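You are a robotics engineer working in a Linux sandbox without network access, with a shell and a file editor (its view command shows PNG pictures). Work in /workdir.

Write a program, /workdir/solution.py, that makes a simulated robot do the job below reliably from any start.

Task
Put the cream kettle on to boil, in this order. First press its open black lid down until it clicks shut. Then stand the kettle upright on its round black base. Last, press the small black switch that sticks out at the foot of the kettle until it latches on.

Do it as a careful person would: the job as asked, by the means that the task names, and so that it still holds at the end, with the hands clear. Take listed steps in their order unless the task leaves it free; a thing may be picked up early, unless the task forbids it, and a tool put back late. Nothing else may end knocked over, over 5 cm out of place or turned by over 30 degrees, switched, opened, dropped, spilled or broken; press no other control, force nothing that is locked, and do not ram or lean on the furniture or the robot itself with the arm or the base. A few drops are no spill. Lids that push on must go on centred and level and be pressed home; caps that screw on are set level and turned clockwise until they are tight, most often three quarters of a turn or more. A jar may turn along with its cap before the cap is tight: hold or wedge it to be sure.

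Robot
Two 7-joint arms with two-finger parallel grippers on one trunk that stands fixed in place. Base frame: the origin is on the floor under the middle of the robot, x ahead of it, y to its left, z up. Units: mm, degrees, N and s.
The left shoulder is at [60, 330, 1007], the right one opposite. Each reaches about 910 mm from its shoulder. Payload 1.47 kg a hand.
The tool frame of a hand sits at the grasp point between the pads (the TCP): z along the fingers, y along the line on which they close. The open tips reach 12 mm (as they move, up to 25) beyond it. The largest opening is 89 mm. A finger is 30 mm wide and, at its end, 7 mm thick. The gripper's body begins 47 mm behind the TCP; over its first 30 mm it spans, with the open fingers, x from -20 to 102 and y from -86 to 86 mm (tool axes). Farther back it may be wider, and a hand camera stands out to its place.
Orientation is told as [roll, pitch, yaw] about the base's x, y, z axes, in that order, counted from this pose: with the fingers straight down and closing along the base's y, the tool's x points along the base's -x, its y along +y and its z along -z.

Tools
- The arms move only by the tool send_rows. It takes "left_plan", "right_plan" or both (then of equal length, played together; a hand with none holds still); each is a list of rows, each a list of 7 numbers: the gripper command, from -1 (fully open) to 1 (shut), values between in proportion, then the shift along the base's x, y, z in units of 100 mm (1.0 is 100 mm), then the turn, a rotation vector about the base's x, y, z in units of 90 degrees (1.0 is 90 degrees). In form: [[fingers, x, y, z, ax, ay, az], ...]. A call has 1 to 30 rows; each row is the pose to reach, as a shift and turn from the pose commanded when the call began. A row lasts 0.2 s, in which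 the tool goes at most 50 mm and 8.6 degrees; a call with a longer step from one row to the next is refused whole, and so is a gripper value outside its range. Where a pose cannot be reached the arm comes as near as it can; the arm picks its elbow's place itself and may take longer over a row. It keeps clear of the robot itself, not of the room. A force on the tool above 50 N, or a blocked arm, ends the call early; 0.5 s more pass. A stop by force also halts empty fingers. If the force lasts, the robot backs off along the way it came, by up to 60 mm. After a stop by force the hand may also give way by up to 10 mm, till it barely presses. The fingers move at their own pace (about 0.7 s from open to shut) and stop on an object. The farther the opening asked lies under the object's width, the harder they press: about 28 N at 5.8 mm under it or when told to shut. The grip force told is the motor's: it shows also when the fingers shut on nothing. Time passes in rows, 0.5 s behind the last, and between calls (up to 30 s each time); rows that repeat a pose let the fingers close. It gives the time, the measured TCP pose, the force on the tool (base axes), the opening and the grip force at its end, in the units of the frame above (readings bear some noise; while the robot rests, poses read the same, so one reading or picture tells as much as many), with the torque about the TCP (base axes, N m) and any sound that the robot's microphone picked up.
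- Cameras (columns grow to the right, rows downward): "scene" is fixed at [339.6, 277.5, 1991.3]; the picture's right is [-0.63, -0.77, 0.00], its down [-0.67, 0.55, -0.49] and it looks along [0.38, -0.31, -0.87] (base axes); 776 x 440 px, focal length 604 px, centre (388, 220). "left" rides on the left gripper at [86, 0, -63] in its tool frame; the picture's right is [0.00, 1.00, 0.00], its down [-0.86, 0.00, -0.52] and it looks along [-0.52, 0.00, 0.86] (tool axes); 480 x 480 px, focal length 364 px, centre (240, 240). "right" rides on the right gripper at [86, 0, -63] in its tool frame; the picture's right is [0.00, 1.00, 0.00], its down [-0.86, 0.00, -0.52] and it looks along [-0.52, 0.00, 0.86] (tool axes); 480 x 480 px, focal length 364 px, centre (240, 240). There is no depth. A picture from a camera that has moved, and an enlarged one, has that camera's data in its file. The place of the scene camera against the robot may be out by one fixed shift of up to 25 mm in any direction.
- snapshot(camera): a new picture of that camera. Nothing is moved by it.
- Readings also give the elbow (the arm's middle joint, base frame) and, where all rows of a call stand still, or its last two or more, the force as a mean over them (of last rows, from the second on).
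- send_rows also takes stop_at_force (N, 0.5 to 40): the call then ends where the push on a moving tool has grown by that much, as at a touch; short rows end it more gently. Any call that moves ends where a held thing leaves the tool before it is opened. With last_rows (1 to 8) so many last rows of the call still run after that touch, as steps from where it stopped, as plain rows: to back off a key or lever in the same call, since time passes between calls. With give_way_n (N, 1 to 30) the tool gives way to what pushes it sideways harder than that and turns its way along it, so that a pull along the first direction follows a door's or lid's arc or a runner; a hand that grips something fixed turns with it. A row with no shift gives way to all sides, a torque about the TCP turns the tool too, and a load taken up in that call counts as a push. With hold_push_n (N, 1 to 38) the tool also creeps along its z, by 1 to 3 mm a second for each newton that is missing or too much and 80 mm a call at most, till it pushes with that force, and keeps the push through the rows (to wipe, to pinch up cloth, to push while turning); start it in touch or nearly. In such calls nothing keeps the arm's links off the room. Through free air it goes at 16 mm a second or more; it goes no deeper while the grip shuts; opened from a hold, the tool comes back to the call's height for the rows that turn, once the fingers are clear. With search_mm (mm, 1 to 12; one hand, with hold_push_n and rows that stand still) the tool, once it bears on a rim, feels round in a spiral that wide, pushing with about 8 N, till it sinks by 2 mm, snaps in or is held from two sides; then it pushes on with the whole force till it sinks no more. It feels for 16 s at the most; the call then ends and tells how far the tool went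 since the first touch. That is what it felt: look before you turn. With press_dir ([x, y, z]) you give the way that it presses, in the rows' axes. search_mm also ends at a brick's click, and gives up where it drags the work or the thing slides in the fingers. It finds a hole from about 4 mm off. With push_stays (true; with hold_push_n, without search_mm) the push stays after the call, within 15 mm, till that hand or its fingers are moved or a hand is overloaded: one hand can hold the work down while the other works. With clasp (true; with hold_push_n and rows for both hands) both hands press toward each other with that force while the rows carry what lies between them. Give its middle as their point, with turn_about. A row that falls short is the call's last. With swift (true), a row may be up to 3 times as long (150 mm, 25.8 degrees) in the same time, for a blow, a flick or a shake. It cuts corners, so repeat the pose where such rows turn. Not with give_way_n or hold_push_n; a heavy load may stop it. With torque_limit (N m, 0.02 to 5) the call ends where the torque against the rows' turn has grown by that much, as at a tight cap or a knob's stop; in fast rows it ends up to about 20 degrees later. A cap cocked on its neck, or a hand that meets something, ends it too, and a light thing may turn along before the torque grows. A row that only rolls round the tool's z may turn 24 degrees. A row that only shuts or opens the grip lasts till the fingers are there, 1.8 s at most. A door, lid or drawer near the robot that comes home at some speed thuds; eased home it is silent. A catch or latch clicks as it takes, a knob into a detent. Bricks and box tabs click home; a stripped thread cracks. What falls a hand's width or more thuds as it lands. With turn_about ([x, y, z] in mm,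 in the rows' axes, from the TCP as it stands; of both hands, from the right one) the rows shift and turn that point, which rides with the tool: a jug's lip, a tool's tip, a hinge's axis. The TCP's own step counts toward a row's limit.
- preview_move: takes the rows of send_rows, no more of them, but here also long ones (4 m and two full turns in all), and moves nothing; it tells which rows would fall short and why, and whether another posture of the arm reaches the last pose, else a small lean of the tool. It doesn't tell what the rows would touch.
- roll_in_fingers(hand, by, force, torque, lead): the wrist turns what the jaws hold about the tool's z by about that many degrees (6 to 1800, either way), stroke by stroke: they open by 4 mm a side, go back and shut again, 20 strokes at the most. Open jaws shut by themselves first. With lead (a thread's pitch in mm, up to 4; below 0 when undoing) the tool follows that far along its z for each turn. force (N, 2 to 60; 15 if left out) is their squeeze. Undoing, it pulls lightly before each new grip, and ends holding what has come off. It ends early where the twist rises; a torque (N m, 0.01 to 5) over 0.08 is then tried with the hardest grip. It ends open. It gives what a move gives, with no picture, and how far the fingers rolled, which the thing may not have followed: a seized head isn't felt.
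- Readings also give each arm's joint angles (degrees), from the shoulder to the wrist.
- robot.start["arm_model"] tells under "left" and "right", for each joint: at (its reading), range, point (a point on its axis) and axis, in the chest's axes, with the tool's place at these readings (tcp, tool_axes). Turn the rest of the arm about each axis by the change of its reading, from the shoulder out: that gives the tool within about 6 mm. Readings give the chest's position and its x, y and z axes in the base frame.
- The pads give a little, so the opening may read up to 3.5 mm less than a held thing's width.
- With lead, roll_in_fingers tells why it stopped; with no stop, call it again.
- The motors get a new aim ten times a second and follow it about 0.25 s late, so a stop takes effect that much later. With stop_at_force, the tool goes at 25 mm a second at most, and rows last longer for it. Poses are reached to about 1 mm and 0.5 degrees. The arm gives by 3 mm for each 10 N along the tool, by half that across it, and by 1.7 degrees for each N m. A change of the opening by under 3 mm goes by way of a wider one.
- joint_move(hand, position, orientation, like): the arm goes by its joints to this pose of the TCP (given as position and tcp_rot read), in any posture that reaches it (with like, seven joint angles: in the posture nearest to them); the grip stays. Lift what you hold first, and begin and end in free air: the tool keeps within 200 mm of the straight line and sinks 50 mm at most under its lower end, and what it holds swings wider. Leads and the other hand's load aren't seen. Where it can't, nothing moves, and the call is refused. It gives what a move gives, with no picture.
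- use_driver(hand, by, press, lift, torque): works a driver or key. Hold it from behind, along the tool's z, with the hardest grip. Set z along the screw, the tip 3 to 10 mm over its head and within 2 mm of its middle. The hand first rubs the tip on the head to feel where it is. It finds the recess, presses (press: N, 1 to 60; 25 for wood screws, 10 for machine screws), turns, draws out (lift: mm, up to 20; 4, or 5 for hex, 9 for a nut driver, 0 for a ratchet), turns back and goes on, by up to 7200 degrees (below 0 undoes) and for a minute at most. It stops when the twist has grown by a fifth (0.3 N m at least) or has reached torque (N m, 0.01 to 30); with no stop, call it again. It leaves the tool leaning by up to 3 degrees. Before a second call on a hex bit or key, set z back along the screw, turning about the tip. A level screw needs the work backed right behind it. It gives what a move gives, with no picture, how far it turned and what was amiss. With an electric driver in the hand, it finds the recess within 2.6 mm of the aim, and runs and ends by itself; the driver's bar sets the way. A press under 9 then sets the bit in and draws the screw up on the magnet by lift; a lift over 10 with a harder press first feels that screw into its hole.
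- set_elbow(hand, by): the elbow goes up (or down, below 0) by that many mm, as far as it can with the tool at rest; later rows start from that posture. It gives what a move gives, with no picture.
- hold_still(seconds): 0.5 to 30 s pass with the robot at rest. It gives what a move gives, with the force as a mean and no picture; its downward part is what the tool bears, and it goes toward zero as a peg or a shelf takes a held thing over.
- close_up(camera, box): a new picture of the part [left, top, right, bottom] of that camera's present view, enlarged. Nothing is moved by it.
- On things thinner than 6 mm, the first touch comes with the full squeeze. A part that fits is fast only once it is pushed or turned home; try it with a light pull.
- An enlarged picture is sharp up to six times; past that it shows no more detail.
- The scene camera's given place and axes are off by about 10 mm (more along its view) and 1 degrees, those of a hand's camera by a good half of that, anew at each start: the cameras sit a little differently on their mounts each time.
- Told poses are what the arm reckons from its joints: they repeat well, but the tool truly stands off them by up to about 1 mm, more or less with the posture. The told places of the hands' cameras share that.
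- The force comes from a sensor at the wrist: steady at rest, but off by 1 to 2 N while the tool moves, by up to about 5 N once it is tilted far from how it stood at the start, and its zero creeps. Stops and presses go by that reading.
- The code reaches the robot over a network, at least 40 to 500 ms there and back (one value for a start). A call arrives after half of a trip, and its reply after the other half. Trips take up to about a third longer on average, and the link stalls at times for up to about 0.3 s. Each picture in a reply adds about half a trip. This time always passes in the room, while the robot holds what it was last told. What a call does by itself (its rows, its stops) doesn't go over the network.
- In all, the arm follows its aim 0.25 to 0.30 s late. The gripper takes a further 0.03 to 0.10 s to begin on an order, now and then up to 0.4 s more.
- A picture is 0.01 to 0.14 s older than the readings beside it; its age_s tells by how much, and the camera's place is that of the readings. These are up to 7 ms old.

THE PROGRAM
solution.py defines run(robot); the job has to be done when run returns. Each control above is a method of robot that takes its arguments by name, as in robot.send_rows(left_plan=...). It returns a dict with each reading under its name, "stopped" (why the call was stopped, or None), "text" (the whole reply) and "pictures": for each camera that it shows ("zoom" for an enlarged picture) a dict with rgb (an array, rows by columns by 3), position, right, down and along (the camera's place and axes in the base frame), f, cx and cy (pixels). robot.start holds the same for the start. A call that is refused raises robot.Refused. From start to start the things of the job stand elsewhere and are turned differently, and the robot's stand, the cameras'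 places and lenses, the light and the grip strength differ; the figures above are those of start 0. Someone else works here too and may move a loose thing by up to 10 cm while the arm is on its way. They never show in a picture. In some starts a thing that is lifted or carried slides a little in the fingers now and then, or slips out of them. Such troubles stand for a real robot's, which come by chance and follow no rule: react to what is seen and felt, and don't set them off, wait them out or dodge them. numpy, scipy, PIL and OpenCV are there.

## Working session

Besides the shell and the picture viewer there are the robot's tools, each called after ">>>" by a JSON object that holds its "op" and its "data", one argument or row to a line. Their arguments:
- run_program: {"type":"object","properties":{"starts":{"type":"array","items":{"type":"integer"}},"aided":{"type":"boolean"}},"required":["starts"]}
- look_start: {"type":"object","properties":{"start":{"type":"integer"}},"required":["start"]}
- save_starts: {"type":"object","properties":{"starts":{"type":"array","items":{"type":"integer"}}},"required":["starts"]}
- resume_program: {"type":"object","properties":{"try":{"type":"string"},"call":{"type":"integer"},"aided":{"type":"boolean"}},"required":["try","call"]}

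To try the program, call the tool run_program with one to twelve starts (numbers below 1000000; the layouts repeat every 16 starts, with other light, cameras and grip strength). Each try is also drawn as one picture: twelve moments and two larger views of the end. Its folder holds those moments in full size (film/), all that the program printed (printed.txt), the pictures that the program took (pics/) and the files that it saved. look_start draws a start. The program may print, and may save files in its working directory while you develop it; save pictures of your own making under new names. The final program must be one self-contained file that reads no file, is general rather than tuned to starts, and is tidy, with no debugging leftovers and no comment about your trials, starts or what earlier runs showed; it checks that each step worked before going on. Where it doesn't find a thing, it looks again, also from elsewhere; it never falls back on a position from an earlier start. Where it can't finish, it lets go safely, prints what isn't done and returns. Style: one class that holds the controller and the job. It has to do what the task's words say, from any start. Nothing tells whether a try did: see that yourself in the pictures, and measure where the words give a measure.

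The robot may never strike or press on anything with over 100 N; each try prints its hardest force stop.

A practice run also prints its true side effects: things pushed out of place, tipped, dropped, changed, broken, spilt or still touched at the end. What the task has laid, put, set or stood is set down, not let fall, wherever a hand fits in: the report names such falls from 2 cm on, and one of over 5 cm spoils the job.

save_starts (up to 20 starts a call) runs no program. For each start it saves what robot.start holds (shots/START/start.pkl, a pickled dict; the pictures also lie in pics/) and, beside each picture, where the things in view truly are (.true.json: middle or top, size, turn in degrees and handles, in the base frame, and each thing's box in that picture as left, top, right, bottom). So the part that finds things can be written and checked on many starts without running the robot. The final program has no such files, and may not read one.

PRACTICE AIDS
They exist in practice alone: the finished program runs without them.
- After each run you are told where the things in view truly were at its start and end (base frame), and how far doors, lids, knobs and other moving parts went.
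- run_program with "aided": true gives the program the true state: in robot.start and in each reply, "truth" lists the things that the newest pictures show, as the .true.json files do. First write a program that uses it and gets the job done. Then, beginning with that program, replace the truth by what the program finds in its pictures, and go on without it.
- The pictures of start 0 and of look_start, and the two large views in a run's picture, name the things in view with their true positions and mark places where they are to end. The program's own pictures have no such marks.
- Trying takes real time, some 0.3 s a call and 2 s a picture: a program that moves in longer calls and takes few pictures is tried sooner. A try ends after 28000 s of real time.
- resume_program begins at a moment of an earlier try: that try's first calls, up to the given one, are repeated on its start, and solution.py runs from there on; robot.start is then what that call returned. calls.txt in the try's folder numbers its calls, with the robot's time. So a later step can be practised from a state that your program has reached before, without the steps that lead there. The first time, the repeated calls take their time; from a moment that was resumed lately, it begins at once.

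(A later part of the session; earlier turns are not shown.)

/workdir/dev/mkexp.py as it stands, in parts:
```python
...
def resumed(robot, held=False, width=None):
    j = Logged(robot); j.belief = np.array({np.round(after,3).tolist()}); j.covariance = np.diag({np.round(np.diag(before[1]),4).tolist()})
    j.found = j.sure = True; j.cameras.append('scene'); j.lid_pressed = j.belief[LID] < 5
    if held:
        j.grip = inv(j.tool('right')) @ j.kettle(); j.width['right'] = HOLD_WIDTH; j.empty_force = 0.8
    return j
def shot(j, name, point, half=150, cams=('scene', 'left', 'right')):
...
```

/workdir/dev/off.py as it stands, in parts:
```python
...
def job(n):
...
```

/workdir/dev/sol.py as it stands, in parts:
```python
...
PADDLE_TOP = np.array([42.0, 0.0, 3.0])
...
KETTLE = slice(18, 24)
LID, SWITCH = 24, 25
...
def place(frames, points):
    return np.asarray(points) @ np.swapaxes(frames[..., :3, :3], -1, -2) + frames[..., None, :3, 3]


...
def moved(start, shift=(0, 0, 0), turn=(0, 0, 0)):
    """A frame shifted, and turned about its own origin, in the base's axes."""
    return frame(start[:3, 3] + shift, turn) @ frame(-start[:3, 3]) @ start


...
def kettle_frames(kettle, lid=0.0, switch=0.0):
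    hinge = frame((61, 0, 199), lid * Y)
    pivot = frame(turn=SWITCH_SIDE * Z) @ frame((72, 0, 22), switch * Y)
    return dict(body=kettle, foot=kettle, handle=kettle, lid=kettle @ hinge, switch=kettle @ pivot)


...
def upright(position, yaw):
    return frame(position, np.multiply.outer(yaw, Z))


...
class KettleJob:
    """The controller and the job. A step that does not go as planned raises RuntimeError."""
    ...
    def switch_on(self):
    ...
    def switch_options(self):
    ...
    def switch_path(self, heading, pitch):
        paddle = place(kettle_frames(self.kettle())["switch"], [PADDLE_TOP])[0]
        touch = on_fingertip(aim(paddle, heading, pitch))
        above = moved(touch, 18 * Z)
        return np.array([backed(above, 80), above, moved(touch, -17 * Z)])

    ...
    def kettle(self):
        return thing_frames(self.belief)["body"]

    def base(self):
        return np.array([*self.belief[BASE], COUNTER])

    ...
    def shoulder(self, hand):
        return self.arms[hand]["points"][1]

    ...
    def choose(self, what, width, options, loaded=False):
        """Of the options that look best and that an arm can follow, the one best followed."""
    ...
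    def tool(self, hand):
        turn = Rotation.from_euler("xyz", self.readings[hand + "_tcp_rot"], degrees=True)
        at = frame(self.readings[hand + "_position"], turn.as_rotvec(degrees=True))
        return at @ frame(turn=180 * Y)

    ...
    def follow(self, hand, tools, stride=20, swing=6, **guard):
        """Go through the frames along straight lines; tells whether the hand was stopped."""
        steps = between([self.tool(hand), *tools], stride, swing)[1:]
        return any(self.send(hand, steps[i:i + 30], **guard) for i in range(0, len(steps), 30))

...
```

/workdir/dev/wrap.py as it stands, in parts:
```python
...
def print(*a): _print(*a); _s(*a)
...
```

```bash
cd /workdir/dev && cat wrap.py mk.sh lg.sh mkexp.py; echo ------; cat e5.py; echo -----; cat e9.py; echo ----; cat off.py
```

```text
import pickle, time, sys
np.set_printoptions(suppress=True, precision=1, linewidth=220)
_print = print
def _s(*a):
    with open('log.txt', 'a') as f: f.write(' '.join(' '.join(str(x) for x in a).split()).replace('[ ','[').replace(' ]',']') + '\n')
def print(*a): _print(*a); _s(*a)
class Logged(KettleJob):
    n = 0; nl = 0; truth = None; views = ()
    def call(self, control, **a):
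        if control == 'joint_move': j0 = self.joints(a['hand'])
        try: r = super().call(control, **a)
        except self.robot.Refused as e:
            _s('  REFUSED', control, e); raise
        self.n += 1
        h = a.get('hand') or ('left' if 'left_plan' in a else 'right')
        extra = [l[:75] for l in r['text'].split('\n') if not l.startswith(('left_', 'right_', 'chest', 'time', 'left joints', 'right joints', 'stops so')) and l.strip()]
        if control == 'joint_move':
            d = np.abs(self.joints(h) - a['like']).max()
            e = norm(self.chain(h, np.array(a['like']))[0][3] - self.chain(h, self.joints(h))[0][3])
            if d > 8 or extra: _s('  jm', self.n, h[0], 'off', round(d), 'elbow', round(e), 'from', j0.round(), 'want', np.round(a['like']), 'got', self.joints(h).round(), extra)
        else:
            f = sys._getframe(1)
            while f.f_code.co_name in ('send', 'follow', '<genexpr>', 'creep'): f = f.f_back
            if f.f_code.co_name != 'leg' or extra: _s(' ', self.n, f.f_code.co_name, h[0], 't', r['time'], self.tool(h)[:3, 3].round(), 'F', r[h + '_ft_force'], 'w', r[h + '_width'], r[h + '_finger_force'], (self.quality(h, self.joints(h)[None]) if self.grip is not None or control == 'set_elbow' else ''), a.get('by', ''), extra or '')
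        return r
    def view(self, camera):
        snap = self.robot.snapshot; me = self
        class R:
            def snapshot(s, camera):
                o = snap(camera=camera); me.n += 1
                for t in o.get('truth', []): me.T[t['name']] = t
                return o
        if camera == 'left': self.T = {}; self.views = []
        r, self.robot = self.robot, R()
        try: v = super().view(camera)
        finally: self.robot = r
        self.views.append(v)
        return v
    def refine(self, *a, **k):
        f = super().refine(*a, **k); self.fits.append(f); return f
    def report(self, tag):
        T = self.T; s = ''
        if all(k in T for k in ('kettle', 'kettle lid', 'kettle switch')):
            A = np.array([[31.5, 0, 98], [124.2, 0, 113], [61, 0, 199], [36, -62.4, 22]]); B = np.array([T['kettle']['centre'], T['kettle']['handles'][0], T['kettle lid']['pivot'], T['kettle switch']['pivot']])
            R = Rotation.align_vectors(B - B.mean(0), A - A.mean(0))[0]; t = np.array(self.as_numbers(frame(B.mean(0) - R.apply(A.mean(0)), R.as_rotvec(degrees=True))))
            d = self.belief[KETTLE] - t; d[5] = wrapped(d[5]); s = f"err {d} true {T['kettle lid']['now']} {T['kettle switch']['now']}"
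        if 'kettle base' in T:
            b = T['kettle base']; s += f" dB {self.belief[BASE] - (b.get('top') or b['centre'])[:2]}"
        f = [x for x in self.fits if x.belief is self.belief] or self.fits[-1:]
        _s(tag, self.nl, 'K', self.belief[KETTLE], self.belief[24:26], 'off', round(self.off_base(), 1), 'ag', *['%.2f' % agreement(f[0], p) for p in (KETTLE_PARTS, ['handle'], ['lid'], ['switch'], ['base'])], 'fits', len(self.fits), s, 'mug', None if self.mug is None else np.round([*self.mug[:2, 3], bearing(self.mug[:3, 0])]))
    def logged(self, tag, fn):
        self.fits = []; before = (self.belief.copy(), self.covariance.copy(), None if self.grip is None else self.tool('right') @ self.grip)
        try: return fn()
        finally:
            if self.fits:
                self.report(tag)
                pickle.dump(([tuple(v) for v in self.views], before, self.belief, self.fits[-1].belief), open(f'look_{self.nl:02d}.pkl', 'wb')); self.nl += 1
    def quality(self, h, track):
        return 'gap %.0f agil %.0f tq %.1f' % (self.room_gap(self.link_balls(h, track), False).min(), np.linalg.svd(self.slopes(h, track), compute_uv=False)[..., -1].min(), self.shoulder_torque(h, track).max())
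    def route(self, hand, posture):
        try: return super().route(hand, posture)
        except RuntimeError:
            _s('NOROUTE', hand, self.joints(hand), posture, self.joints(OTHER[hand]), self.width); raise
    def look(self): self.logged('LOOK', super().look)
    def survey(self):
        r = self.logged('SURVEY', super().survey); _s('cams', self.cameras, 'base', self.belief[BASE]); return r
    def choose(self, what, width, options, loaded=False):
        p = super().choose(what, width, options, loaded); c = p.choice
        if what == 'the handle': c = (round(wrapped(bearing(c[0][:3, 2]) - 180)), round(-np.degrees(np.arcsin(c[0][2, 2]))), round(c[1]))
        elif 'side' in what: c = np.array(self.as_numbers(self.kettle() @ c[1]))
        _s('PLAN', what, p.hand, np.round(c), p.track[0].round(), p.track[-4].round(), self.quality(p.hand, p.track)); return p
def run(robot):
    Logged(robot).run()
#!/bin/bash
cd /workdir && cat dev/sol.py dev/wrap.py > solution.py && python -c "import ast;ast.parse(open('solution.py').read())" && echo ok
#!/bin/bash
# lg.sh run_dir [from-pattern] : compact log
sed 's/\. / /g; s/\.\]/]/g; s/ mug .*//; s/ dB .*//; s/, / /g; s/the force on the tool changed by as much.*/force/' /workdir/runs/$1/log.txt | awk -v pat="${2:-.}" '$0~pat{p=1} p' | cut -c1-200
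"""mkexp.py RUN LOOK body.py : solution.py = sol + wrap + an experiment that starts from that look's belief"""
import sys,pickle,numpy as np
run,n,body=sys.argv[1:4]
views,before,after,last=pickle.load(open(f'/workdir/runs/{run}/look_{int(n):02d}.pkl','rb'))
s=open('sol.py').read()+open('wrap.py').read()
s+=f'''
def resumed(robot, held=False, width=None):
    j = Logged(robot); j.belief = np.array({np.round(after,3).tolist()}); j.covariance = np.diag({np.round(np.diag(before[1]),4).tolist()})
    j.found = j.sure = True; j.cameras.append('scene'); j.lid_pressed = j.belief[LID] < 5
    if held:
        j.grip = inv(j.tool('right')) @ j.kettle(); j.width['right'] = HOLD_WIDTH; j.empty_force = 0.8
    return j
def shot(j, name, point, half=150, cams=('scene', 'left', 'right')):
    from PIL import Image
    tiles = []
    for c in cams:
        v = j.view(c); cam = camera_frame(v, j.belief); u = project(v, cam, np.array(point, float)); h = half * v.focal / norm(cam[:3, 3] - point)
        H, W = v.rgb.shape[:2]; h = min(h, H/2); u = np.clip(u, h, (W-h, H-h)); box = [int(u[0]-h), int(u[1]-h), int(u[0]+h), int(u[1]+h)]
        try: z = j.robot.close_up(camera=c, box=box)['pictures']['zoom']['rgb']
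        except j.robot.Refused: z = v.rgb
        tiles.append(np.array(Image.fromarray(z).resize((320 * z.shape[1] // z.shape[0], 320))))
    Image.fromarray(np.hstack(tiles)).save(name + '.png')
'''
s+=open(body).read()
open('/workdir/solution.py','w').write(s)
------
def u(a): return np.array([np.cos(np.radians(a)), np.sin(np.radians(a)), 0])
def best_yaw(j, start, h, ref):
    out = []; sw = j.swivels('right')
    for yaw in range(int(ref) - 20, int(ref) + 21, 5):
        way = between([start, upright(j.base() + h * Z, yaw), upright(j.base() + 17 * Z, yaw)], 50, 12) @ inv(j.grip)
        c = j.rate('right', sw, [j.tool('right'), *way], True)[1].min()
        out.append((c, j.stretch('right', way).max(), yaw, way))
    b = min(out, key=lambda o: o[:2]); print('yaw', np.round([o[:3] for o in out]).tolist()); return b
def run(robot):
    j = resumed(robot); j.width['right'] = 0; j.mug = upright((594, -238, 910), 70); j.find_mug = lambda v: None
    def options():
        kettle, base = j.kettle(), j.base()
        for skew, pitch, heading in product((-82, -75), (23, 29), (-15, -8, 0)):
            grasp = straddle(skew, pitch); goal = upright(base + DISH_FLOOR * Z, heading - 180 - skew)
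            way = between([moved(kettle, 60 * Z), moved(goal, 50 * Z)], 50, 12)
            path = np.array([backed(kettle @ grasp, 110), kettle @ grasp, *(way @ grasp), goal @ grasp])
            yield j.stretch('right', path).max(), 'right', path, (grasp, heading)
    plan = j.choose('the handle', ENTRY_WIDTH, options(), loaded=True)
    j.pick_up(plan, plan.choice[0])
    k = j.belief[KETTLE]; ref = plan.choice[1] - 100
    start = upright((*k[:2], COUNTER + 45), k[5]); c, _, yaw, way = best_yaw(j, start, 60, ref)
    j.trim_elbow('right', way, True)
    j.glide(start); j.glide(upright(j.base() + 200 * u(185) + 62 * Z, yaw)); j.look()
    start = upright(j.base() + 200 * u(185) + 62 * Z, j.belief[KETTLE][5]); c, _, yaw, way = best_yaw(j, start, 60, ref)
    try: j.trim_elbow('right', way, True)
    except RuntimeError as e: print(e)
    j.glide(upright(j.base() + 62 * Z, yaw)); j.look()
    shot(j, 'a', j.base() + 30 * Z, 200)
    for h in (45, 33):
        j.glide(upright(j.base() + h * Z, yaw)); j.look(); print(h, j.belief[BASE], j.readings['right_ft_force'])
    j.put_down(); j.withdraw(); j.look()
    shot(j, 'c', j.base() + 30 * Z, 200)
-----
def u(a): return np.array([np.cos(np.radians(a)), np.sin(np.radians(a)), 0])
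def tip(j, spot, pitch=22, off=0): return on_fingertip(aim(spot, bearing(spot - j.shoulder('right')) + off, pitch))
def run(robot):
    j = resumed(robot); j.width['right'] = 0; j.mug = upright((594, -238, 910), 70); j.find_mug = lambda v: None
    B = j.base(); P = np.array([1075, 110, 910.]); S = B + 113 * u(232)
    arc = [P + place(frame(turn=-a * Z), [S - P])[0] for a in (0, 8, 16, 24)]
    def options():
        for off, pitch in product((0, -12, -24), (26, 32, 38, 44)):
            ts = [tip(j, s + 35 * Z, pitch, off) for s in arc]
            path = np.array([moved(ts[0], 30 * Z), *ts, ])
            low = np.array([moved(t, -22 * Z) for t in ts])
            yield j.stretch('right', path).max() - 3 * pitch, 'right', path, (off, pitch)
    plan = j.choose('cord', 0, options()); p = plan.path
    j.travel('right', plan.track[0], p[0]); low = [moved(t, -32 * Z) for t in p[1:]]
    try: j.trim_elbow('right', low)
    except RuntimeError as e: print(e)
    j.follow('right', [p[1], low[0]], stride=3, stop_at_force=4)
    shot(j, 'a', B, 220, ('scene',))
    for n, t in zip('bcd', low[1:]):
        j.follow('right', [t], stride=3); shot(j, n, B, 220, ('scene',))
    j.follow('right', [moved(j.tool('right'), 12 * u(300)), moved(j.tool('right'), 12 * u(300) + (-20, 0, 70))], stride=6); j.robot.hold_still(seconds=3)
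    j.look(); print('moved', j.base() - B); shot(j, 'e', B, 220, ('scene',))
----
"""offline: plan on the true places of the 16 layouts"""
import sys,time,pickle,json,glob
from sol import *
class Fake:
    Refused=KeyError
def job(n):
    f=Fake(); f.start=pickle.load(open(f'../shots/{n}/start.pkl','rb')); j=KettleJob(f)
    T={}
    for p in glob.glob(f'../shots/{n}/pics/*.true.json'):
        for t in json.load(open(p))['things']: T[t['name']]=t
    k=T['kettle']; a=np.radians(k['yaw']); b=T['kettle base']; b=b.get('top') or b['centre']
    j.belief[KETTLE]=[k['centre'][0]-31.5*np.cos(a),k['centre'][1]-31.5*np.sin(a),910,0,0,k['yaw']]; j.belief[BASE]=b[:2]; j.found=j.sure=True
    j.mug=upright((*MUG.get(n,(594,-288)),910),70)
    return j
MUG={3:(644,-288),8:(644,-288),4:(594,-338),12:(594,-338)}
def ql(j,p): return 'gap %.0f ag %.0f tq %.1f' % (j.room_gap(j.link_balls(p.hand, p.track), False).min(), np.linalg.svd(j.slopes(p.hand, p.track), compute_uv=False)[..., -1].min(), j.shoulder_torque(p.hand, p.track).max())
if __name__=='__main__':
  for n in map(int,sys.argv[1:]):
    j=job(n); t=time.time(); s=f"{n} {j.belief[KETTLE][[0,1,5]].round()}"
    p=j.choose('lid',0,j.lid_options()); s+=f" lid {p.hand[0]}"; j.belief[LID]=0
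    for i in range(4):
        try: p=j.choose('h',80,j.carry_options(),True); break
        except RuntimeError:
            q=j.choose('s',0,j.shove_options()); j.belief[KETTLE]=j.as_numbers(j.kettle()@q.choice[1]); s+=f" | shove {q.hand[0]} {j.belief[KETTLE][[0,1,5]].round()}"
    g,h=p.choice; skew=wrapped(bearing(g[:3,2])-180); st=j.stretch('right',j.chain('right',p.track)[2])
    s+=f" | skew {skew:.0f} p {-np.degrees(np.arcsin(g[2,2])):.0f} h {h:.0f} str {st.max():.0f} q {p.track[0].round()} {p.track[-4].round()} {ql(j,p)}"
    j.belief[KETTLE]=[*j.belief[BASE],927,0,0,h-180-skew]
    p=j.choose('sw',0,j.switch_options()); s+=f" sw {np.round(p.choice)} {ql(j,p)[:-8]} {time.time()-t:.0f}s"
    print(' '.join(s.replace('. ',' ').replace('.]',']').split()).replace('[ ','['),flush=True)
```

```bash
cd /workdir/dev && sed -i 's/    n = 0; nl = 0; truth = None; views = ()/    n = 0; nl = 0; truth = None; views = []; T = {}; fits = []/' wrap.py && python mkexp.py 024_start29 1 e9.py && cat top.py stack.py && ls ../runs | tail -15
```

```text
"""top.py run:look ... : each camera's picture warped onto the plane z=counter+h round the base (x up, y left)"""
from cord1 import *
rows=[]
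for a in sys.argv[1:]:
    d,n=a.split(':'); views,b=load(d,n); base=np.array([*b[BASE],COUNTER]); print(a,b[BASE].round())
    c=np.array([960,base[1]//10*10+40,COUNTER+20]) if not rows else c
    g=np.stack(np.meshgrid(np.arange(160,-160,-1.),np.arange(200,-200,-1.),[0],indexing='ij'),-1)[:,:,0]+c; t=[]
    for v in views:
        u=project(v,camera_frame(v,b),g).astype(np.float32)-.5
        im=cv2.remap(v.rgb,u[...,0],u[...,1],cv2.INTER_CUBIC); im=(255*(im/255.)**.6).astype(np.uint8); t.append(im)
    rows.append(np.hstack(t))
Image.fromarray(np.vstack(rows)).save('/tmp/s.png')
import sys,numpy as np
from PIL import Image
d=sys.argv[1]; Image.fromarray((np.hstack if d.endswith("+") else np.vstack)([np.array(Image.open(f'/workdir/runs/{d.rstrip(chr(43))}/{n}.png')) for n in sys.argv[2:]])).save('/tmp/s.png')
017_start29
018_start23
019_start29
020_start29
021_start29
022_start29
023_start29
024_start29
025_start29
026_start29
027_start29
028_start20
029_start29
030_start29
031_start29
```

>>> {"op": "resume_program", "data": {
  "try": "024_start29",
  "call": 90,
  "aided": true
}}

```text
start 29: the program ran to its end; ended at 173 s after 24 calls; force stops 0; side effects: none; picture: runs/032_start29/film.png
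truly, at the start (base frame, mm): kettle lid middle [618.0, 100.0, 1166.0], turned to 81.8 degrees (shut 0.0, open 82.0); kettle middle [622.0, 121.0, 1008.0], turned -102.0 degrees; kettle base top [978.0, -49.0, 927.0], turned 89.0 degrees; kettle switch middle [522.0, 118.0, 932.0], turned to 0.0 degrees (shut 0.0, open 14.0)
truly, at the end (base frame, mm): kettle lid middle [628.0, 148.0, 1109.0], turned to -0.0 degrees (shut 0.0, open 82.0); kettle middle [622.0, 121.0, 1008.0], turned -102.0 degrees; kettle base top [941.0, -20.0, 927.0], turned 62.0 degrees; kettle switch middle [522.0, 118.0, 932.0], turned to 0.0 degrees (shut 0.0, open 14.0); kettle base middle [941.0, -20.0, 921.0], turned 62.0 degrees; kettle base cord middle [954.0, 34.0, 950.0]; top sink unit drawer middle [725.0, -29.0, 778.0], slid to 0.0 (shut 0.0, open 475.0); mug middle [600.0, -220.0, 957.0], turned 70.0 degrees; kettle plug middle [1088.0, 110.0, 1060.0], turned -90.0 degrees; second sink unit drawer middle [725.0, -29.0, 635.0], slid to 0.0 (shut 0.0, open 475.0)
truly, parts that move: kettle lid turns from 0 (shut) to 82 (open) degrees: 81.8 at the start, -0 to 81.8 on the way, -0 at the end; kettle switch turns from 0 (shut) to 14 (open) degrees: 0 at the start, 0 to 0 on the way, 0 at the end; top sink unit drawer slides from 0 (shut) to 475 (open) mm: 0 at the start, 0 to 0 on the way, 0 at the end; second sink unit drawer slides from 0 (shut) to 475 (open) mm: 0 at the start, 0 to 0 on the way, 0 at the end
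moved [-7.4 10.7  0. ]
```

```bash
cd /workdir/dev && python stack.py 032_start29+ a b c d e && python -c "
from PIL import Image
im=Image.open('/tmp/s.png'); print(im.size)" && ./lg.sh 032_start29 | tail -22
```

```text
(2820, 320)
PLAN cord right [-12 44] [26 53 -19 55 4 28 15] [33 47 -20 72 3 19 16] gap 49 agil 61 tq 48.7
6 run r t 147.0 [873 -120 939] F [-0.7 0.0 0.2] w 0.0 18.9
8 run r t 151.6 [843 -91 938] F [-0.6 0.0 0.2] w 0.0 19.0
10 run r t 156.2 [817 -59 940] F [-0.3 -0.1 0.4] w 0.0 19.0
12 run r t 161.0 [796 -22 939] F [-0.6 0.0 0.1] w 0.0 19.4
14 run r t 166.0 [782 -32 1009] F [-0.5 0.1 0.0] w 0.0 18.7
LOOK 0 K [627.7 152.1 910 0 0 -101.7] [-0.5 1.2] off 358.3 ag 0.96 0.94 0.72 0.93 0.92 fits 1 err [-0.2 0.2 -0.1 -0.1 -0 0.4] true -0.0 0.0
moved [-7.4 10.7 0]
```

View /tmp/s.png

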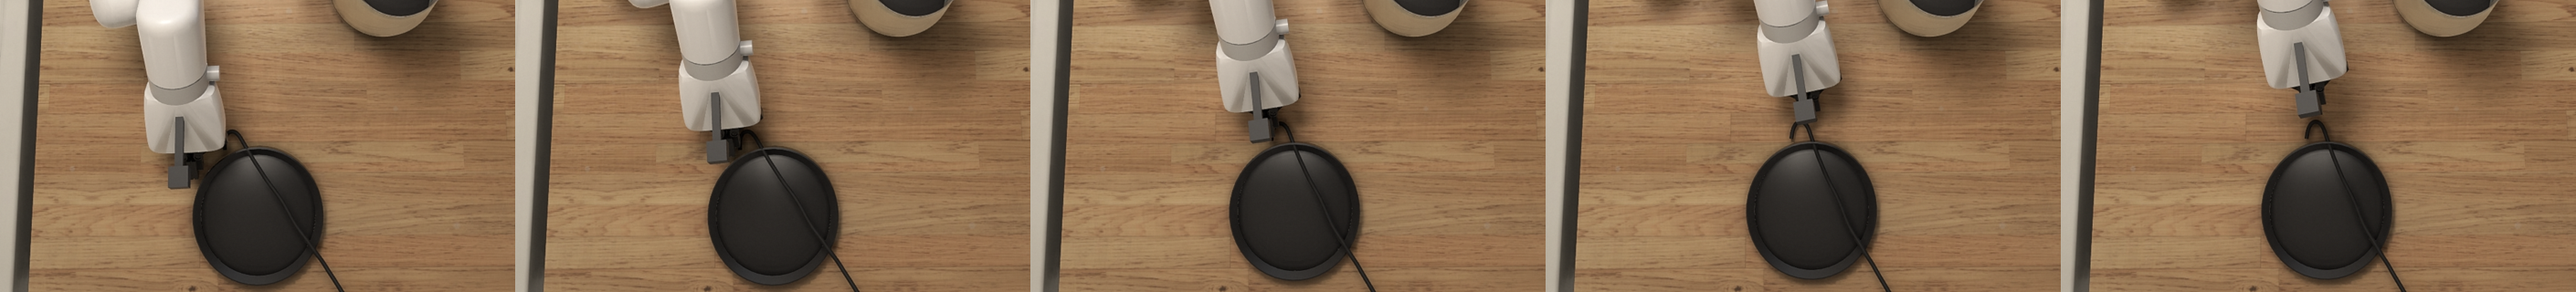

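```bash
cd /workdir/dev && cat > e10.py <<'E'
def run(robot):
    j = resumed(robot); j.width['right'] = 0; j.mug = upright((594, -238, 910), 70); j.find_mug = lambda v: None
    j.follow('right', [moved(j.tool('right'), (-60, 0, 150))])
    try: j.switch_on()
    except RuntimeError as e: print(e)
    print('clicked', j.clicked)
    shot(j, 'a', place(kettle_frames(j.kettle())['switch'], [PADDLE_TOP])[0], 120)
E
python mkexp.py 024_start29 1 e10.py
```

```text
(no output)
```

>>> {"op": "resume_program", "data": {
  "try": "024_start29",
  "call": 90,
  "aided": true
}}

```text
start 29: the program ran to its end; ended at 136 s after 7 calls; force stops 0; side effects: none; picture: runs/033_start29/film.png
truly, at the start (base frame, mm): kettle lid middle [618.0, 100.0, 1166.0], turned to 81.8 degrees (shut 0.0, open 82.0); kettle middle [622.0, 121.0, 1008.0], turned -102.0 degrees; kettle base top [978.0, -49.0, 927.0], turned 89.0 degrees; kettle switch middle [522.0, 118.0, 932.0], turned to 0.0 degrees (shut 0.0, open 14.0)
truly, at the end (base frame, mm): kettle lid middle [628.0, 148.0, 1109.0], turned to -0.0 degrees (shut 0.0, open 82.0); kettle middle [622.0, 121.0, 1008.0], turned -102.0 degrees; kettle base top [948.0, -31.0, 927.0], turned 74.0 degrees; kettle switch middle [522.0, 118.0, 932.0], turned to 0.0 degrees (shut 0.0, open 14.0); kettle base cord middle [955.0, 20.0, 955.0]; mug middle [600.0, -220.0, 957.0], turned 70.0 degrees; kettle base middle [948.0, -31.0, 921.0], turned 74.0 degrees; top sink unit drawer middle [725.0, -29.0, 778.0], slid to 0.0 (shut 0.0, open 475.0); kettle plug middle [1088.0, 110.0, 1060.0], turned -90.0 degrees
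truly, parts that move: kettle lid turns from 0 (shut) to 82 (open) degrees: 81.8 at the start, -0 to 81.8 on the way, -0 at the end; kettle switch turns from 0 (shut) to 14 (open) degrees: 0 at the start, 0 to 0 on the way, 0 at the end; top sink unit drawer slides from 0 (shut) to 475 (open) mm: 0 at the start, 0 to 0 on the way, 0 at the end; second sink unit drawer slides from 0 (shut) to 475 (open) mm: 0 at the start, 0 to 0 on the way, 0 at the end
no hand can get at the switch
clicked False
```

```bash
cd /workdir/dev && cat > t.py <<'E'
from off import *
for n in (0,1,2,3,4,5,6,8,12):
    j=job(n); j.belief[LID]=0
    try: p=j.choose('sw',0,j.switch_options()); print(n,p.hand,np.round(p.choice))
    except RuntimeError as e: print(n,e)
E
python t.py; ls ../runs; grep -n -m12 -E "LOOK|PLAN|withdraw" ../runs/028_start20/log.txt | cut -c1-110
```

```text
0 no hand can get at sw
1 no hand can get at sw
2 no hand can get at sw
3 no hand can get at sw
4 no hand can get at sw
5 no hand can get at sw
6 no hand can get at sw
8 no hand can get at sw
12 no hand can get at sw
002_start3
003_start3
004_start4
005_start5
006_start5
007_start5
008_start13
009_start12
010_start4
011_start0
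012_start17
012_start19
013_start18
013_start20
013_start21
013_start22
013_start23
013_start24
014_start23
015_start22
016_start4
017_start22
017_start23
017_start28
017_start29
018_start23
019_start29
020_start29
021_start29
022_start29
023_start29
024_start29
025_start29
026_start29
027_start29
028_start20
029_start29
030_start29
031_start29
032_start29
033_start29
1:PLAN cord right [12 26] [47. 67. -60. 59. 115. 35. -71.] [38. 77. -60. 43. 115. 32. -65.] gap 47 agil 48 tq 
```

```bash
cd /workdir/dev && cat > t.py <<'E'
from off import *
def sp(self,heading,pitch):
    p=KettleJob.switch_path(self,heading,pitch); p[-1]=moved(p[-1],4*Z); return p
for n in (13,1,2,3,4,5,6):
    j=job(n); j.belief[LID]=0; j.switch_path=partial(sp,j)
    try: p=j.choose('sw',0,j.switch_options()); print(n,p.hand,np.round(p.choice))
    except RuntimeError as e: print(n,e)
E
python t.py; grep -n -m8 -E "LOOK|PLAN|withdraw" ../runs/013_start18/log.txt | cut -c1-110;  grep -n -m8 -E "LOOK|PLAN|withdraw" ../runs/013_start20/log.txt | cut -c1-110
```

```text
13 right [18. 42.]
1 right [ 5. 42.]
2 right [-15.  42.]
3 left [294.  42.]
4 right [49. 30.]
5 left [262.  42.]
6 left [-70.  42.]
7:PLAN the lid right [27. 22. 76.] [14. -6. 11. 113. 22. 6. -21.]
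10:LOOK 1 K [722.9 8.1 910.2 -0. 0. -134.9] [82. 1.7] off 291.2 ag 0.95 0.98 0.92 0.79 0.91 fits 1 err [-0.8 -
13:24 withdraw r t 64.3 [718. 10. 1239.] F [0.8, 0.2, 0.2] w 0.0 22.3
14:LOOK 2 K [723.2 8.2 909.8 -0. 0. -134.9] [-0.4 1.4] off 290.7 ag 0.94 0.96 0.78 0.88 0.91 fits 1 err [-0.5 
15:PLAN the handle right [-75 17 -17] [119. 46. -85. 115. -38. 41. 144.]
17:LOOK 3 K [724.3 9.1 909.9 0. -0. -134.9] [-0.6 0.4] off 290.9 ag 0.95 0.95 0.81 0.95 0.86 fits 1 err [0.6 0
19:LOOK 4 K [724.3 9.1 909.9 -0. 0. -134.9] [-0.5 0.7] off 291.0 ag 0.94 0.93 0.83 0.91 0.89 fits 1 err [0.6 0
22:LOOK 5 K [724.6 8.6 909.8 -0. 0. -134.9] [-0.6 0.3] off 290.9 ag 0.87 0.78 0.83 0.84 0.93 fits 1 err [0.9 -
7:PLAN the lid left [-7. 34. 106.] [9. 34. -0. 45. -3. 45. 4.]
10:LOOK 1 K [759.4 247.9 909.9 0. -0. -26.3] [82.2 2.4] off 485.1 ag 0.90 0.96 0.72 0.87 0.94 fits 1 err [-0.5
13:24 withdraw l t 59.1 [736. 255. 1242.] F [0.1, 1.8, -1.4] w 0.0 20.0
14:LOOK 2 K [759.5 248. 909.9 0. -0. -26.3] [-0.7 2.3] off 484.8 ag 0.91 0.96 0.50 0.87 0.93 fits 2 err [-0.4 
15:PLAN the kettle's side left [646. 135. 910. 0. -0. -26.] [-51. 39. 50. 89. 47. 37. -6.]
16:LOOK 3 K [759.1 247. 910.1 0. 0. -26.2] [-0.7 1.5] off 485.0 ag 0.91 0.93 0.61 0.93 0.76 fits 1 err [-0.8 -
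18:LOOK 4 K [759.2 247. 910. -0. -0. -26.3] [-0.5 1.7] off 484.8 ag 0.96 0.97 0.76 0.93 0.89 fits 1 err [-0.6 
21:40 withdraw l t 89.6 [661. 264. 1027.] F [0.1, 2.0, -1.8] w 0.0 19.5
```

```bash
cd /workdir/dev && cat > e10.py <<'E'
def sp(self,heading,pitch):
    p=KettleJob.switch_path(self,heading,pitch); p[-1]=moved(p[-1],4*Z); return p
def run(robot):
    j = resumed(robot); j.width['right'] = 0; j.mug = upright((594, -238, 910), 70); j.find_mug = lambda v: None
    j.switch_path=partial(sp,j)
    j.follow('right', [moved(j.tool('right'), (-60, 0, 150))])
    try: j.switch_on()
    except RuntimeError as e: print(e)
    print('clicked', j.clicked)
    shot(j, 'a', place(kettle_frames(j.kettle())['switch'], [PADDLE_TOP])[0], 120)
E
python mkexp.py 024_start29 1 e10.py
```

```text
(no output)
```

>>> {"op": "resume_program", "data": {
  "try": "024_start29",
  "call": 90,
  "aided": true
}}

```text
start 29: the program ran to its end; ended at 165 s after 23 calls; force stops 0; side effects: none; picture: runs/034_start29/film.png
truly, at the start (base frame, mm): kettle lid middle [618.0, 100.0, 1166.0], turned to 81.8 degrees (shut 0.0, open 82.0); kettle middle [622.0, 121.0, 1008.0], turned -102.0 degrees; kettle base top [978.0, -49.0, 927.0], turned 89.0 degrees; kettle switch middle [522.0, 118.0, 932.0], turned to 0.0 degrees (shut 0.0, open 14.0)
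truly, at the end (base frame, mm): kettle lid middle [628.0, 148.0, 1109.0], turned to -0.0 degrees (shut 0.0, open 82.0); kettle middle [622.0, 121.0, 1008.0], turned -102.0 degrees; kettle base top [948.0, -31.0, 927.0], turned 74.0 degrees; kettle switch middle [522.0, 118.0, 932.0], turned to 0.0 degrees (shut 0.0, open 14.0); mug middle [600.0, -220.0, 957.0], turned 70.0 degrees; top sink unit drawer middle [725.0, -29.0, 778.0], slid to 0.0 (shut 0.0, open 475.0)
truly, parts that move: kettle lid turns from 0 (shut) to 82 (open) degrees: 81.8 at the start, -0 to 81.8 on the way, -0 at the end; kettle switch turns from 0 (shut) to 14 (open) degrees: 0 at the start, 0 to 14 on the way, 0 at the end; top sink unit drawer slides from 0 (shut) to 475 (open) mm: 0 at the start, 0 to 0 on the way, 0 at the end; second sink unit drawer slides from 0 (shut) to 475 (open) mm: 0 at the start, 0 to 0 on the way, 0 at the end
the switch has not latched
clicked True
```

```bash
cd /workdir/dev && cat e3.py; for r in 020 021 022 023 024; do echo == $r; ./lg.sh ${r}_start29 | cut -c1-150 | tail -12; done; cat hang.py | head -30
```

```text
def u(a): return np.array([np.cos(np.radians(a)), np.sin(np.radians(a)), 0])
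def tip(j, spot, pitch=22, off=0): return on_fingertip(aim(spot, bearing(spot - j.shoulder('right')) + off, pitch))
def run(robot):
    j = resumed(robot); j.width['right'] = 0
    B = j.base()
    t = tip(j, B + 64 * u(185) + DISH_FLOOR * Z)
    j.follow('right', [moved(t, 20 * Z)])
    j.follow('right', [moved(t, -8 * Z)], stride=2.5, stop_at_force=6)
    j.follow('right', [moved(j.tool('right'), -2.5 * Z), moved(j.tool('right'), 25 * u(190) - 2.5 * Z)], stride=3)
    j.follow('right', [moved(j.tool('right'), (-30, 0, 70))])
    j.look(); print('moved', j.base() - B); shot(j, 'a', B + 30 * Z, 200)
    B1 = j.base()
    t = tip(j, B1 + 55 * u(235) + DISH_FLOOR * Z); print(j.stretch('right', t))
    j.follow('right', [moved(t, 30 * Z), moved(t, 6 * Z)])
    shot(j, 'b', B + 30 * Z, 200)
    t = moved(t, 6.5 * Z)
    j.follow('right', [moved(t, 95 * u(150))], stride=4); shot(j, 'c', B + 30 * Z, 200)
    j.follow('right', [moved(t, 130 * u(150)), moved(t, 150 * u(150) - 20 * Z)], stride=4); shot(j, 'd', B + 30 * Z, 200)
    j.follow('right', [moved(j.tool('right'), 15 * u(330)), moved(j.tool('right'), 15 * u(330) + 70 * Z)], stride=6)
    j.look(); print('moved', j.base() - B); shot(j, 'e', B + 30 * Z, 200)
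== 020
LOOK 0 K [628.5 152.6 909.9 0 0 -101.8] [-0.8 0.8] off 404.0 ag 0.96 0.95 0.85 0.87 0.95 fits 1 err [0.5 0.7 -0.2 -0.1 -0 0.4] true -0.0 0.0
== 021
LOOK 0 K [628.5 152.6 909.9 0 0 -101.8] [-0.8 0.9] off 404.0 ag 0.96 0.95 0.85 0.87 0.95 fits 1 err [0.5 0.7 -0.2 -0.1 -0 0.4] true -0.0 0.0
PLAN base right [0 22] [48 60 -47 61 101 13 -64] [39 74 -48 43 95 13 -51] gap 27 agil 37 tq 49.9
[588.8 625.4 625.6 595]
LOOK 1 K [627.6 152.4 909.9 0 0 -101.7] [-0.9 1.1] off 404.1 ag 0.96 0.95 0.79 0.93 0.90 fits 1 err [-0.4 0.5 -0.2 -0.1 -0 0.5] true -0.0 0.0
13 run r t 72.9 [898 -54 979] F [-0.6 -0.3 -0.3] w 0.0 18.8
17 run r t 80.1 [898 -53 949] F [-0.7 -0.4 1.2] w 0.0 19.4 ['stopped in row 16 (right hand): force
touch [0.2 0.1 -19.8]
18 run r t 82.8 [863 -46 948] F [-0.6 -0.1 0.1] w 0.0 19.4
19 run r t 84.3 [833 -47 1017] F [-0.7 -0.1 -0.1] w 0.0 18.9
LOOK 2 K [627.4 152.4 910 0 0 -101.7] [-0.9 1.1] off 403.3 ag 0.96 0.96 0.75 0.93 0.90 fits 1 err [-0.6 0.5 -0.1 -0.1 -0 0.4] true -0.0 0.0
moved [-2.2 -0.6 0]
== 022
2 run r t 90.8 [898 -59 948] F [-0.7 0.1 1.0] w 0.0 17.6 ['stopped in row 12 (right hand): force
3 run r t 93.6 [875 -64 948] F [2.4 0.6 4.1] w 0.0 17.8
4 run r t 95.4 [844 -64 1016] F [-0.3 0.0 0.1] w 0.0 19.0
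LOOK 0 K [627.6 152.4 910 0 0 -101.7] [-1.1 1.3] off 388.5 ag 0.96 0.96 0.69 0.93 0.94 fits 1 err [-0.4 0.5 -0.1 -0.1 -0 0.5] true -0.0 0.0
moved [-12.2 7.9 0]
634.63124562357
11 run r t 102.6 [918 -90 972] F [-0.5 0.0 0.1] w 0.0 18.8 ['the right forearm leant on something up to 13 N' 'stopped in row 7 (right hand): the arm 
15 run r t 111.2 [836 -42 956] F [-0.5 -0.1 -0.1] w 0.0 19.4
19 run r t 118.2 [788 -15 934] F [-0.3 0.1 0.1] w 0.0 19.0
23 run r t 124.9 [800 -23 1004] F [-0.6 0.0 0.2] w 0.0 18.3
LOOK 1 K [627.7 152.3 909.9 0 0 -101.9] [-0.3 0.7] off 388.3 ag 0.95 0.87 0.81 0.93 0.93 fits 1 err [-0.3 0.4 -0.2 -0.1 -0 0.3] true -0.0 0.0
moved [-12.3 7.9 0]
== 023
LOOK 0 K [627.6 152.4 910 0 0 -101.7] [-1.1 1.2] off 388.4 ag 0.96 0.96 0.73 0.93 0.94 fits 1 err [-0.4 0.5 -0.1 -0.1 -0 0.5] true -0.0 0.0
PLAN cord right [0 26] [18 51 -2 68 3 -3 -2] [27 50 -10 78 6 -11 3] gap 51 agil 67 tq 51.4
LOOK 1 K [627.5 152.4 909.9 0 0 -101.7] [-1.3 1.2] off 388.6 ag 0.95 0.95 0.67 0.93 0.95 fits 1 err [-0.4 0.5 -0.2 -0.1 -0 0.5] true -0.0 0.0
10 run r t 108.9 [909 -85 1003] F [-0.2 0.2 0.1] w 0.0 18.2 ['the right forearm leant on something up to 56 N' 'hardest press of base trunk or arm so 
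14 run r t 116.4 [872 -69 988] F [-0.3 -0.3 -0.1] w 0.0 18.7 ['the right forearm leant on something up to 53 N' 'hardest press of base trunk or arm so
18 run r t 123.5 [821 -39 956] F [-0.4 0.3 0.4] w 0.0 18.9 ['the right forearm leant on something up to 34 N' 'hardest press of base trunk or arm so f
22 run r t 130.2 [777 -13 934] F [-0.5 -0.1 0.3] w 0.0 18.8 ['the right forearm leant on something up to 15 N' 'heard: thud' 'hardest press of base tr
26 run r t 136.8 [789 -21 1005] F [-0.4 0.0 0.1] w 0.0 18.6 ['hardest press of base trunk or arm so far: 56 N']
LOOK 2 K [627.7 152.5 910 0 0 -101.8] [-0.2 1] off 388.3 ag 0.98 0.95 0.79 0.93 0.94 fits 1 err [-0.2 0.6 -0.1 -0.1 -0 0.4] true -0.0 0.0
moved [0.1 0.2 0]
== 024
PLAN cord right [0 18] [45 63 -48 58 119 12 -79] [52 63 -49 63 138 9 -96] gap 21 agil 33 tq 49.4
LOOK 0 K [627.5 152.2 909.9 0 0 -101.7] [-1.3 1.3] off 388.6 ag 0.95 0.95 0.67 0.93 0.92 fits 1 err [-0.4 0.3 -0.1 -0.1 -0 0.5] true -0.0 0.0
5 run r t 103.4 [904 -89 954] F [-0.5 -0.1 0.2] w 0.0 19.1
9 run r t 109.6 [860 -64 953] F [-0.4 -0.1 0.4] w 0.0 18.8
13 run r t 115.8 [818 -40 954] F [-0.5 -0.3 0.1] w 0.0 18.2
17 run r t 122.5 [775 -15 936] F [2.5 -0.5 4.7] w 0.0 18.7
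21 run r t 129.1 [787 -21 1003] F [-0.5 -0.3 0.2] w 0.0 18.9
LOOK 1 K [627.7 152.4 910 -0 0 -101.7] [-0.6 1] off 370.1 ag 0.92 0.84 0.67 0.93 0.96 fits 1 err [-0.3 0.5 -0.1 -0.1 -0 0.4] true -0.0 0.0
moved [-15.6 9.8 0]
import glob,pickle,re
from sol import *
np.set_printoptions(suppress=True,precision=1,linewidth=200)
for d in sorted(glob.glob('../runs/01[1-7]_*')):
    try: log=open(d+'/log.txt').read().split('\n')
    except: continue
    plan=None; k=0
    for l in log:
        if l.startswith('PLAN the handle'): plan=l.split(']')[0].split('[')[1]; k=0
        m=re.match(r'LOOK (\d+)',l)
        if m and plan:
            views,before,after,last=pickle.load(open(f'{d}/look_{int(m[1]):02d}.pkl','rb'))
            if before[2] is None: continue
            v=View(*views[1]); tool=v.frame@inv(np.array([[0,-0.857,-0.515,86],[1,0,0,0],[0,-0.515,0.857,-63],[0,0,0,1.]]))
            K=thing_frames(after)['body']; g=inv(K)@tool; bar=place(inv(g),[(124.3,0,110)])[0]
            k+=1
            if k in(1,3): print(d[8:],plan,'|',k,'skew %.0f pitch %.0f roll %.0f'%(wrapped(bearing(g[:3,2])-180),-np.degrees(np.arcsin(g[2,2])),np.degrees(np.arctan2(g[2,1],g[2,0]))),'tcp',g[:3,3],'bar',bar, 'lean',after[21:23])
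```

```bash
cd /workdir/dev && python top.py 017_start29:0 017_start23:0 2>&1 | tail -3; cat > t.py <<'E'
from off import *
for n in range(16):
    j=job(n); b=j.base(); print(n,b[:2].round(), 'R',norm((b-j.shoulder('right'))[:2]).round(),'K',j.belief[KETTLE][[0,1,5]].round(), j.shoulder('right').round())
E
python t.py
```

```text
017_start29:0 [979. -48.]
017_start23:0 [ 979. -135.]
0 [ 895. -200.] R 845.0 K [703. 164. -54.] [  60. -330. 1007.]
1 [ 906. -296.] R 847.0 K [ 675.  233. -130.] [  60. -330. 1007.]
2 [ 967. -152.] R 925.0 K [ 724.    9. -135.] [  60. -330. 1007.]
3 [ 886. -273.] R 828.0 K [739.  99. 174.] [  60. -330. 1007.]
4 [ 942. -200.] R 892.0 K [760. 250. -26.] [  60. -330. 1007.]
5 [ 967. -152.] R 924.0 K [661. -45. 172.] [  60. -330. 1007.]
6 [886. -50.] R 872.0 K [ 738.  233. -160.] [  60. -330. 1007.]
7 [ 978. -132.] R 939.0 K [ 790.  120. -144.] [  60. -330. 1007.]
8 [ 908. -225.] R 854.0 K [633. 119. -59.] [  60. -330. 1007.]
9 [ 851. -160.] R 809.0 K [ 765.  149. -121.] [  60. -330. 1007.]
10 [ 911. -204.] R 860.0 K [ 721.  162. -121.] [  60. -330. 1007.]
11 [ 967. -100.] R 936.0 K [ 766.  121. -158.] [  60. -330. 1007.]
12 [ 967. -202.] R 916.0 K [636.  64. -68.] [  60. -330. 1007.]
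13 [978. -49.] R 960.0 K [ 629.  152. -102.] [  60. -330. 1007.]
14 [ 903. -108.] R 872.0 K [649. 228. -28.] [  60. -330. 1007.]
15 [ 967. -102.] R 935.0 K [ 638.  182. -174.] [  60. -330. 1007.]
```

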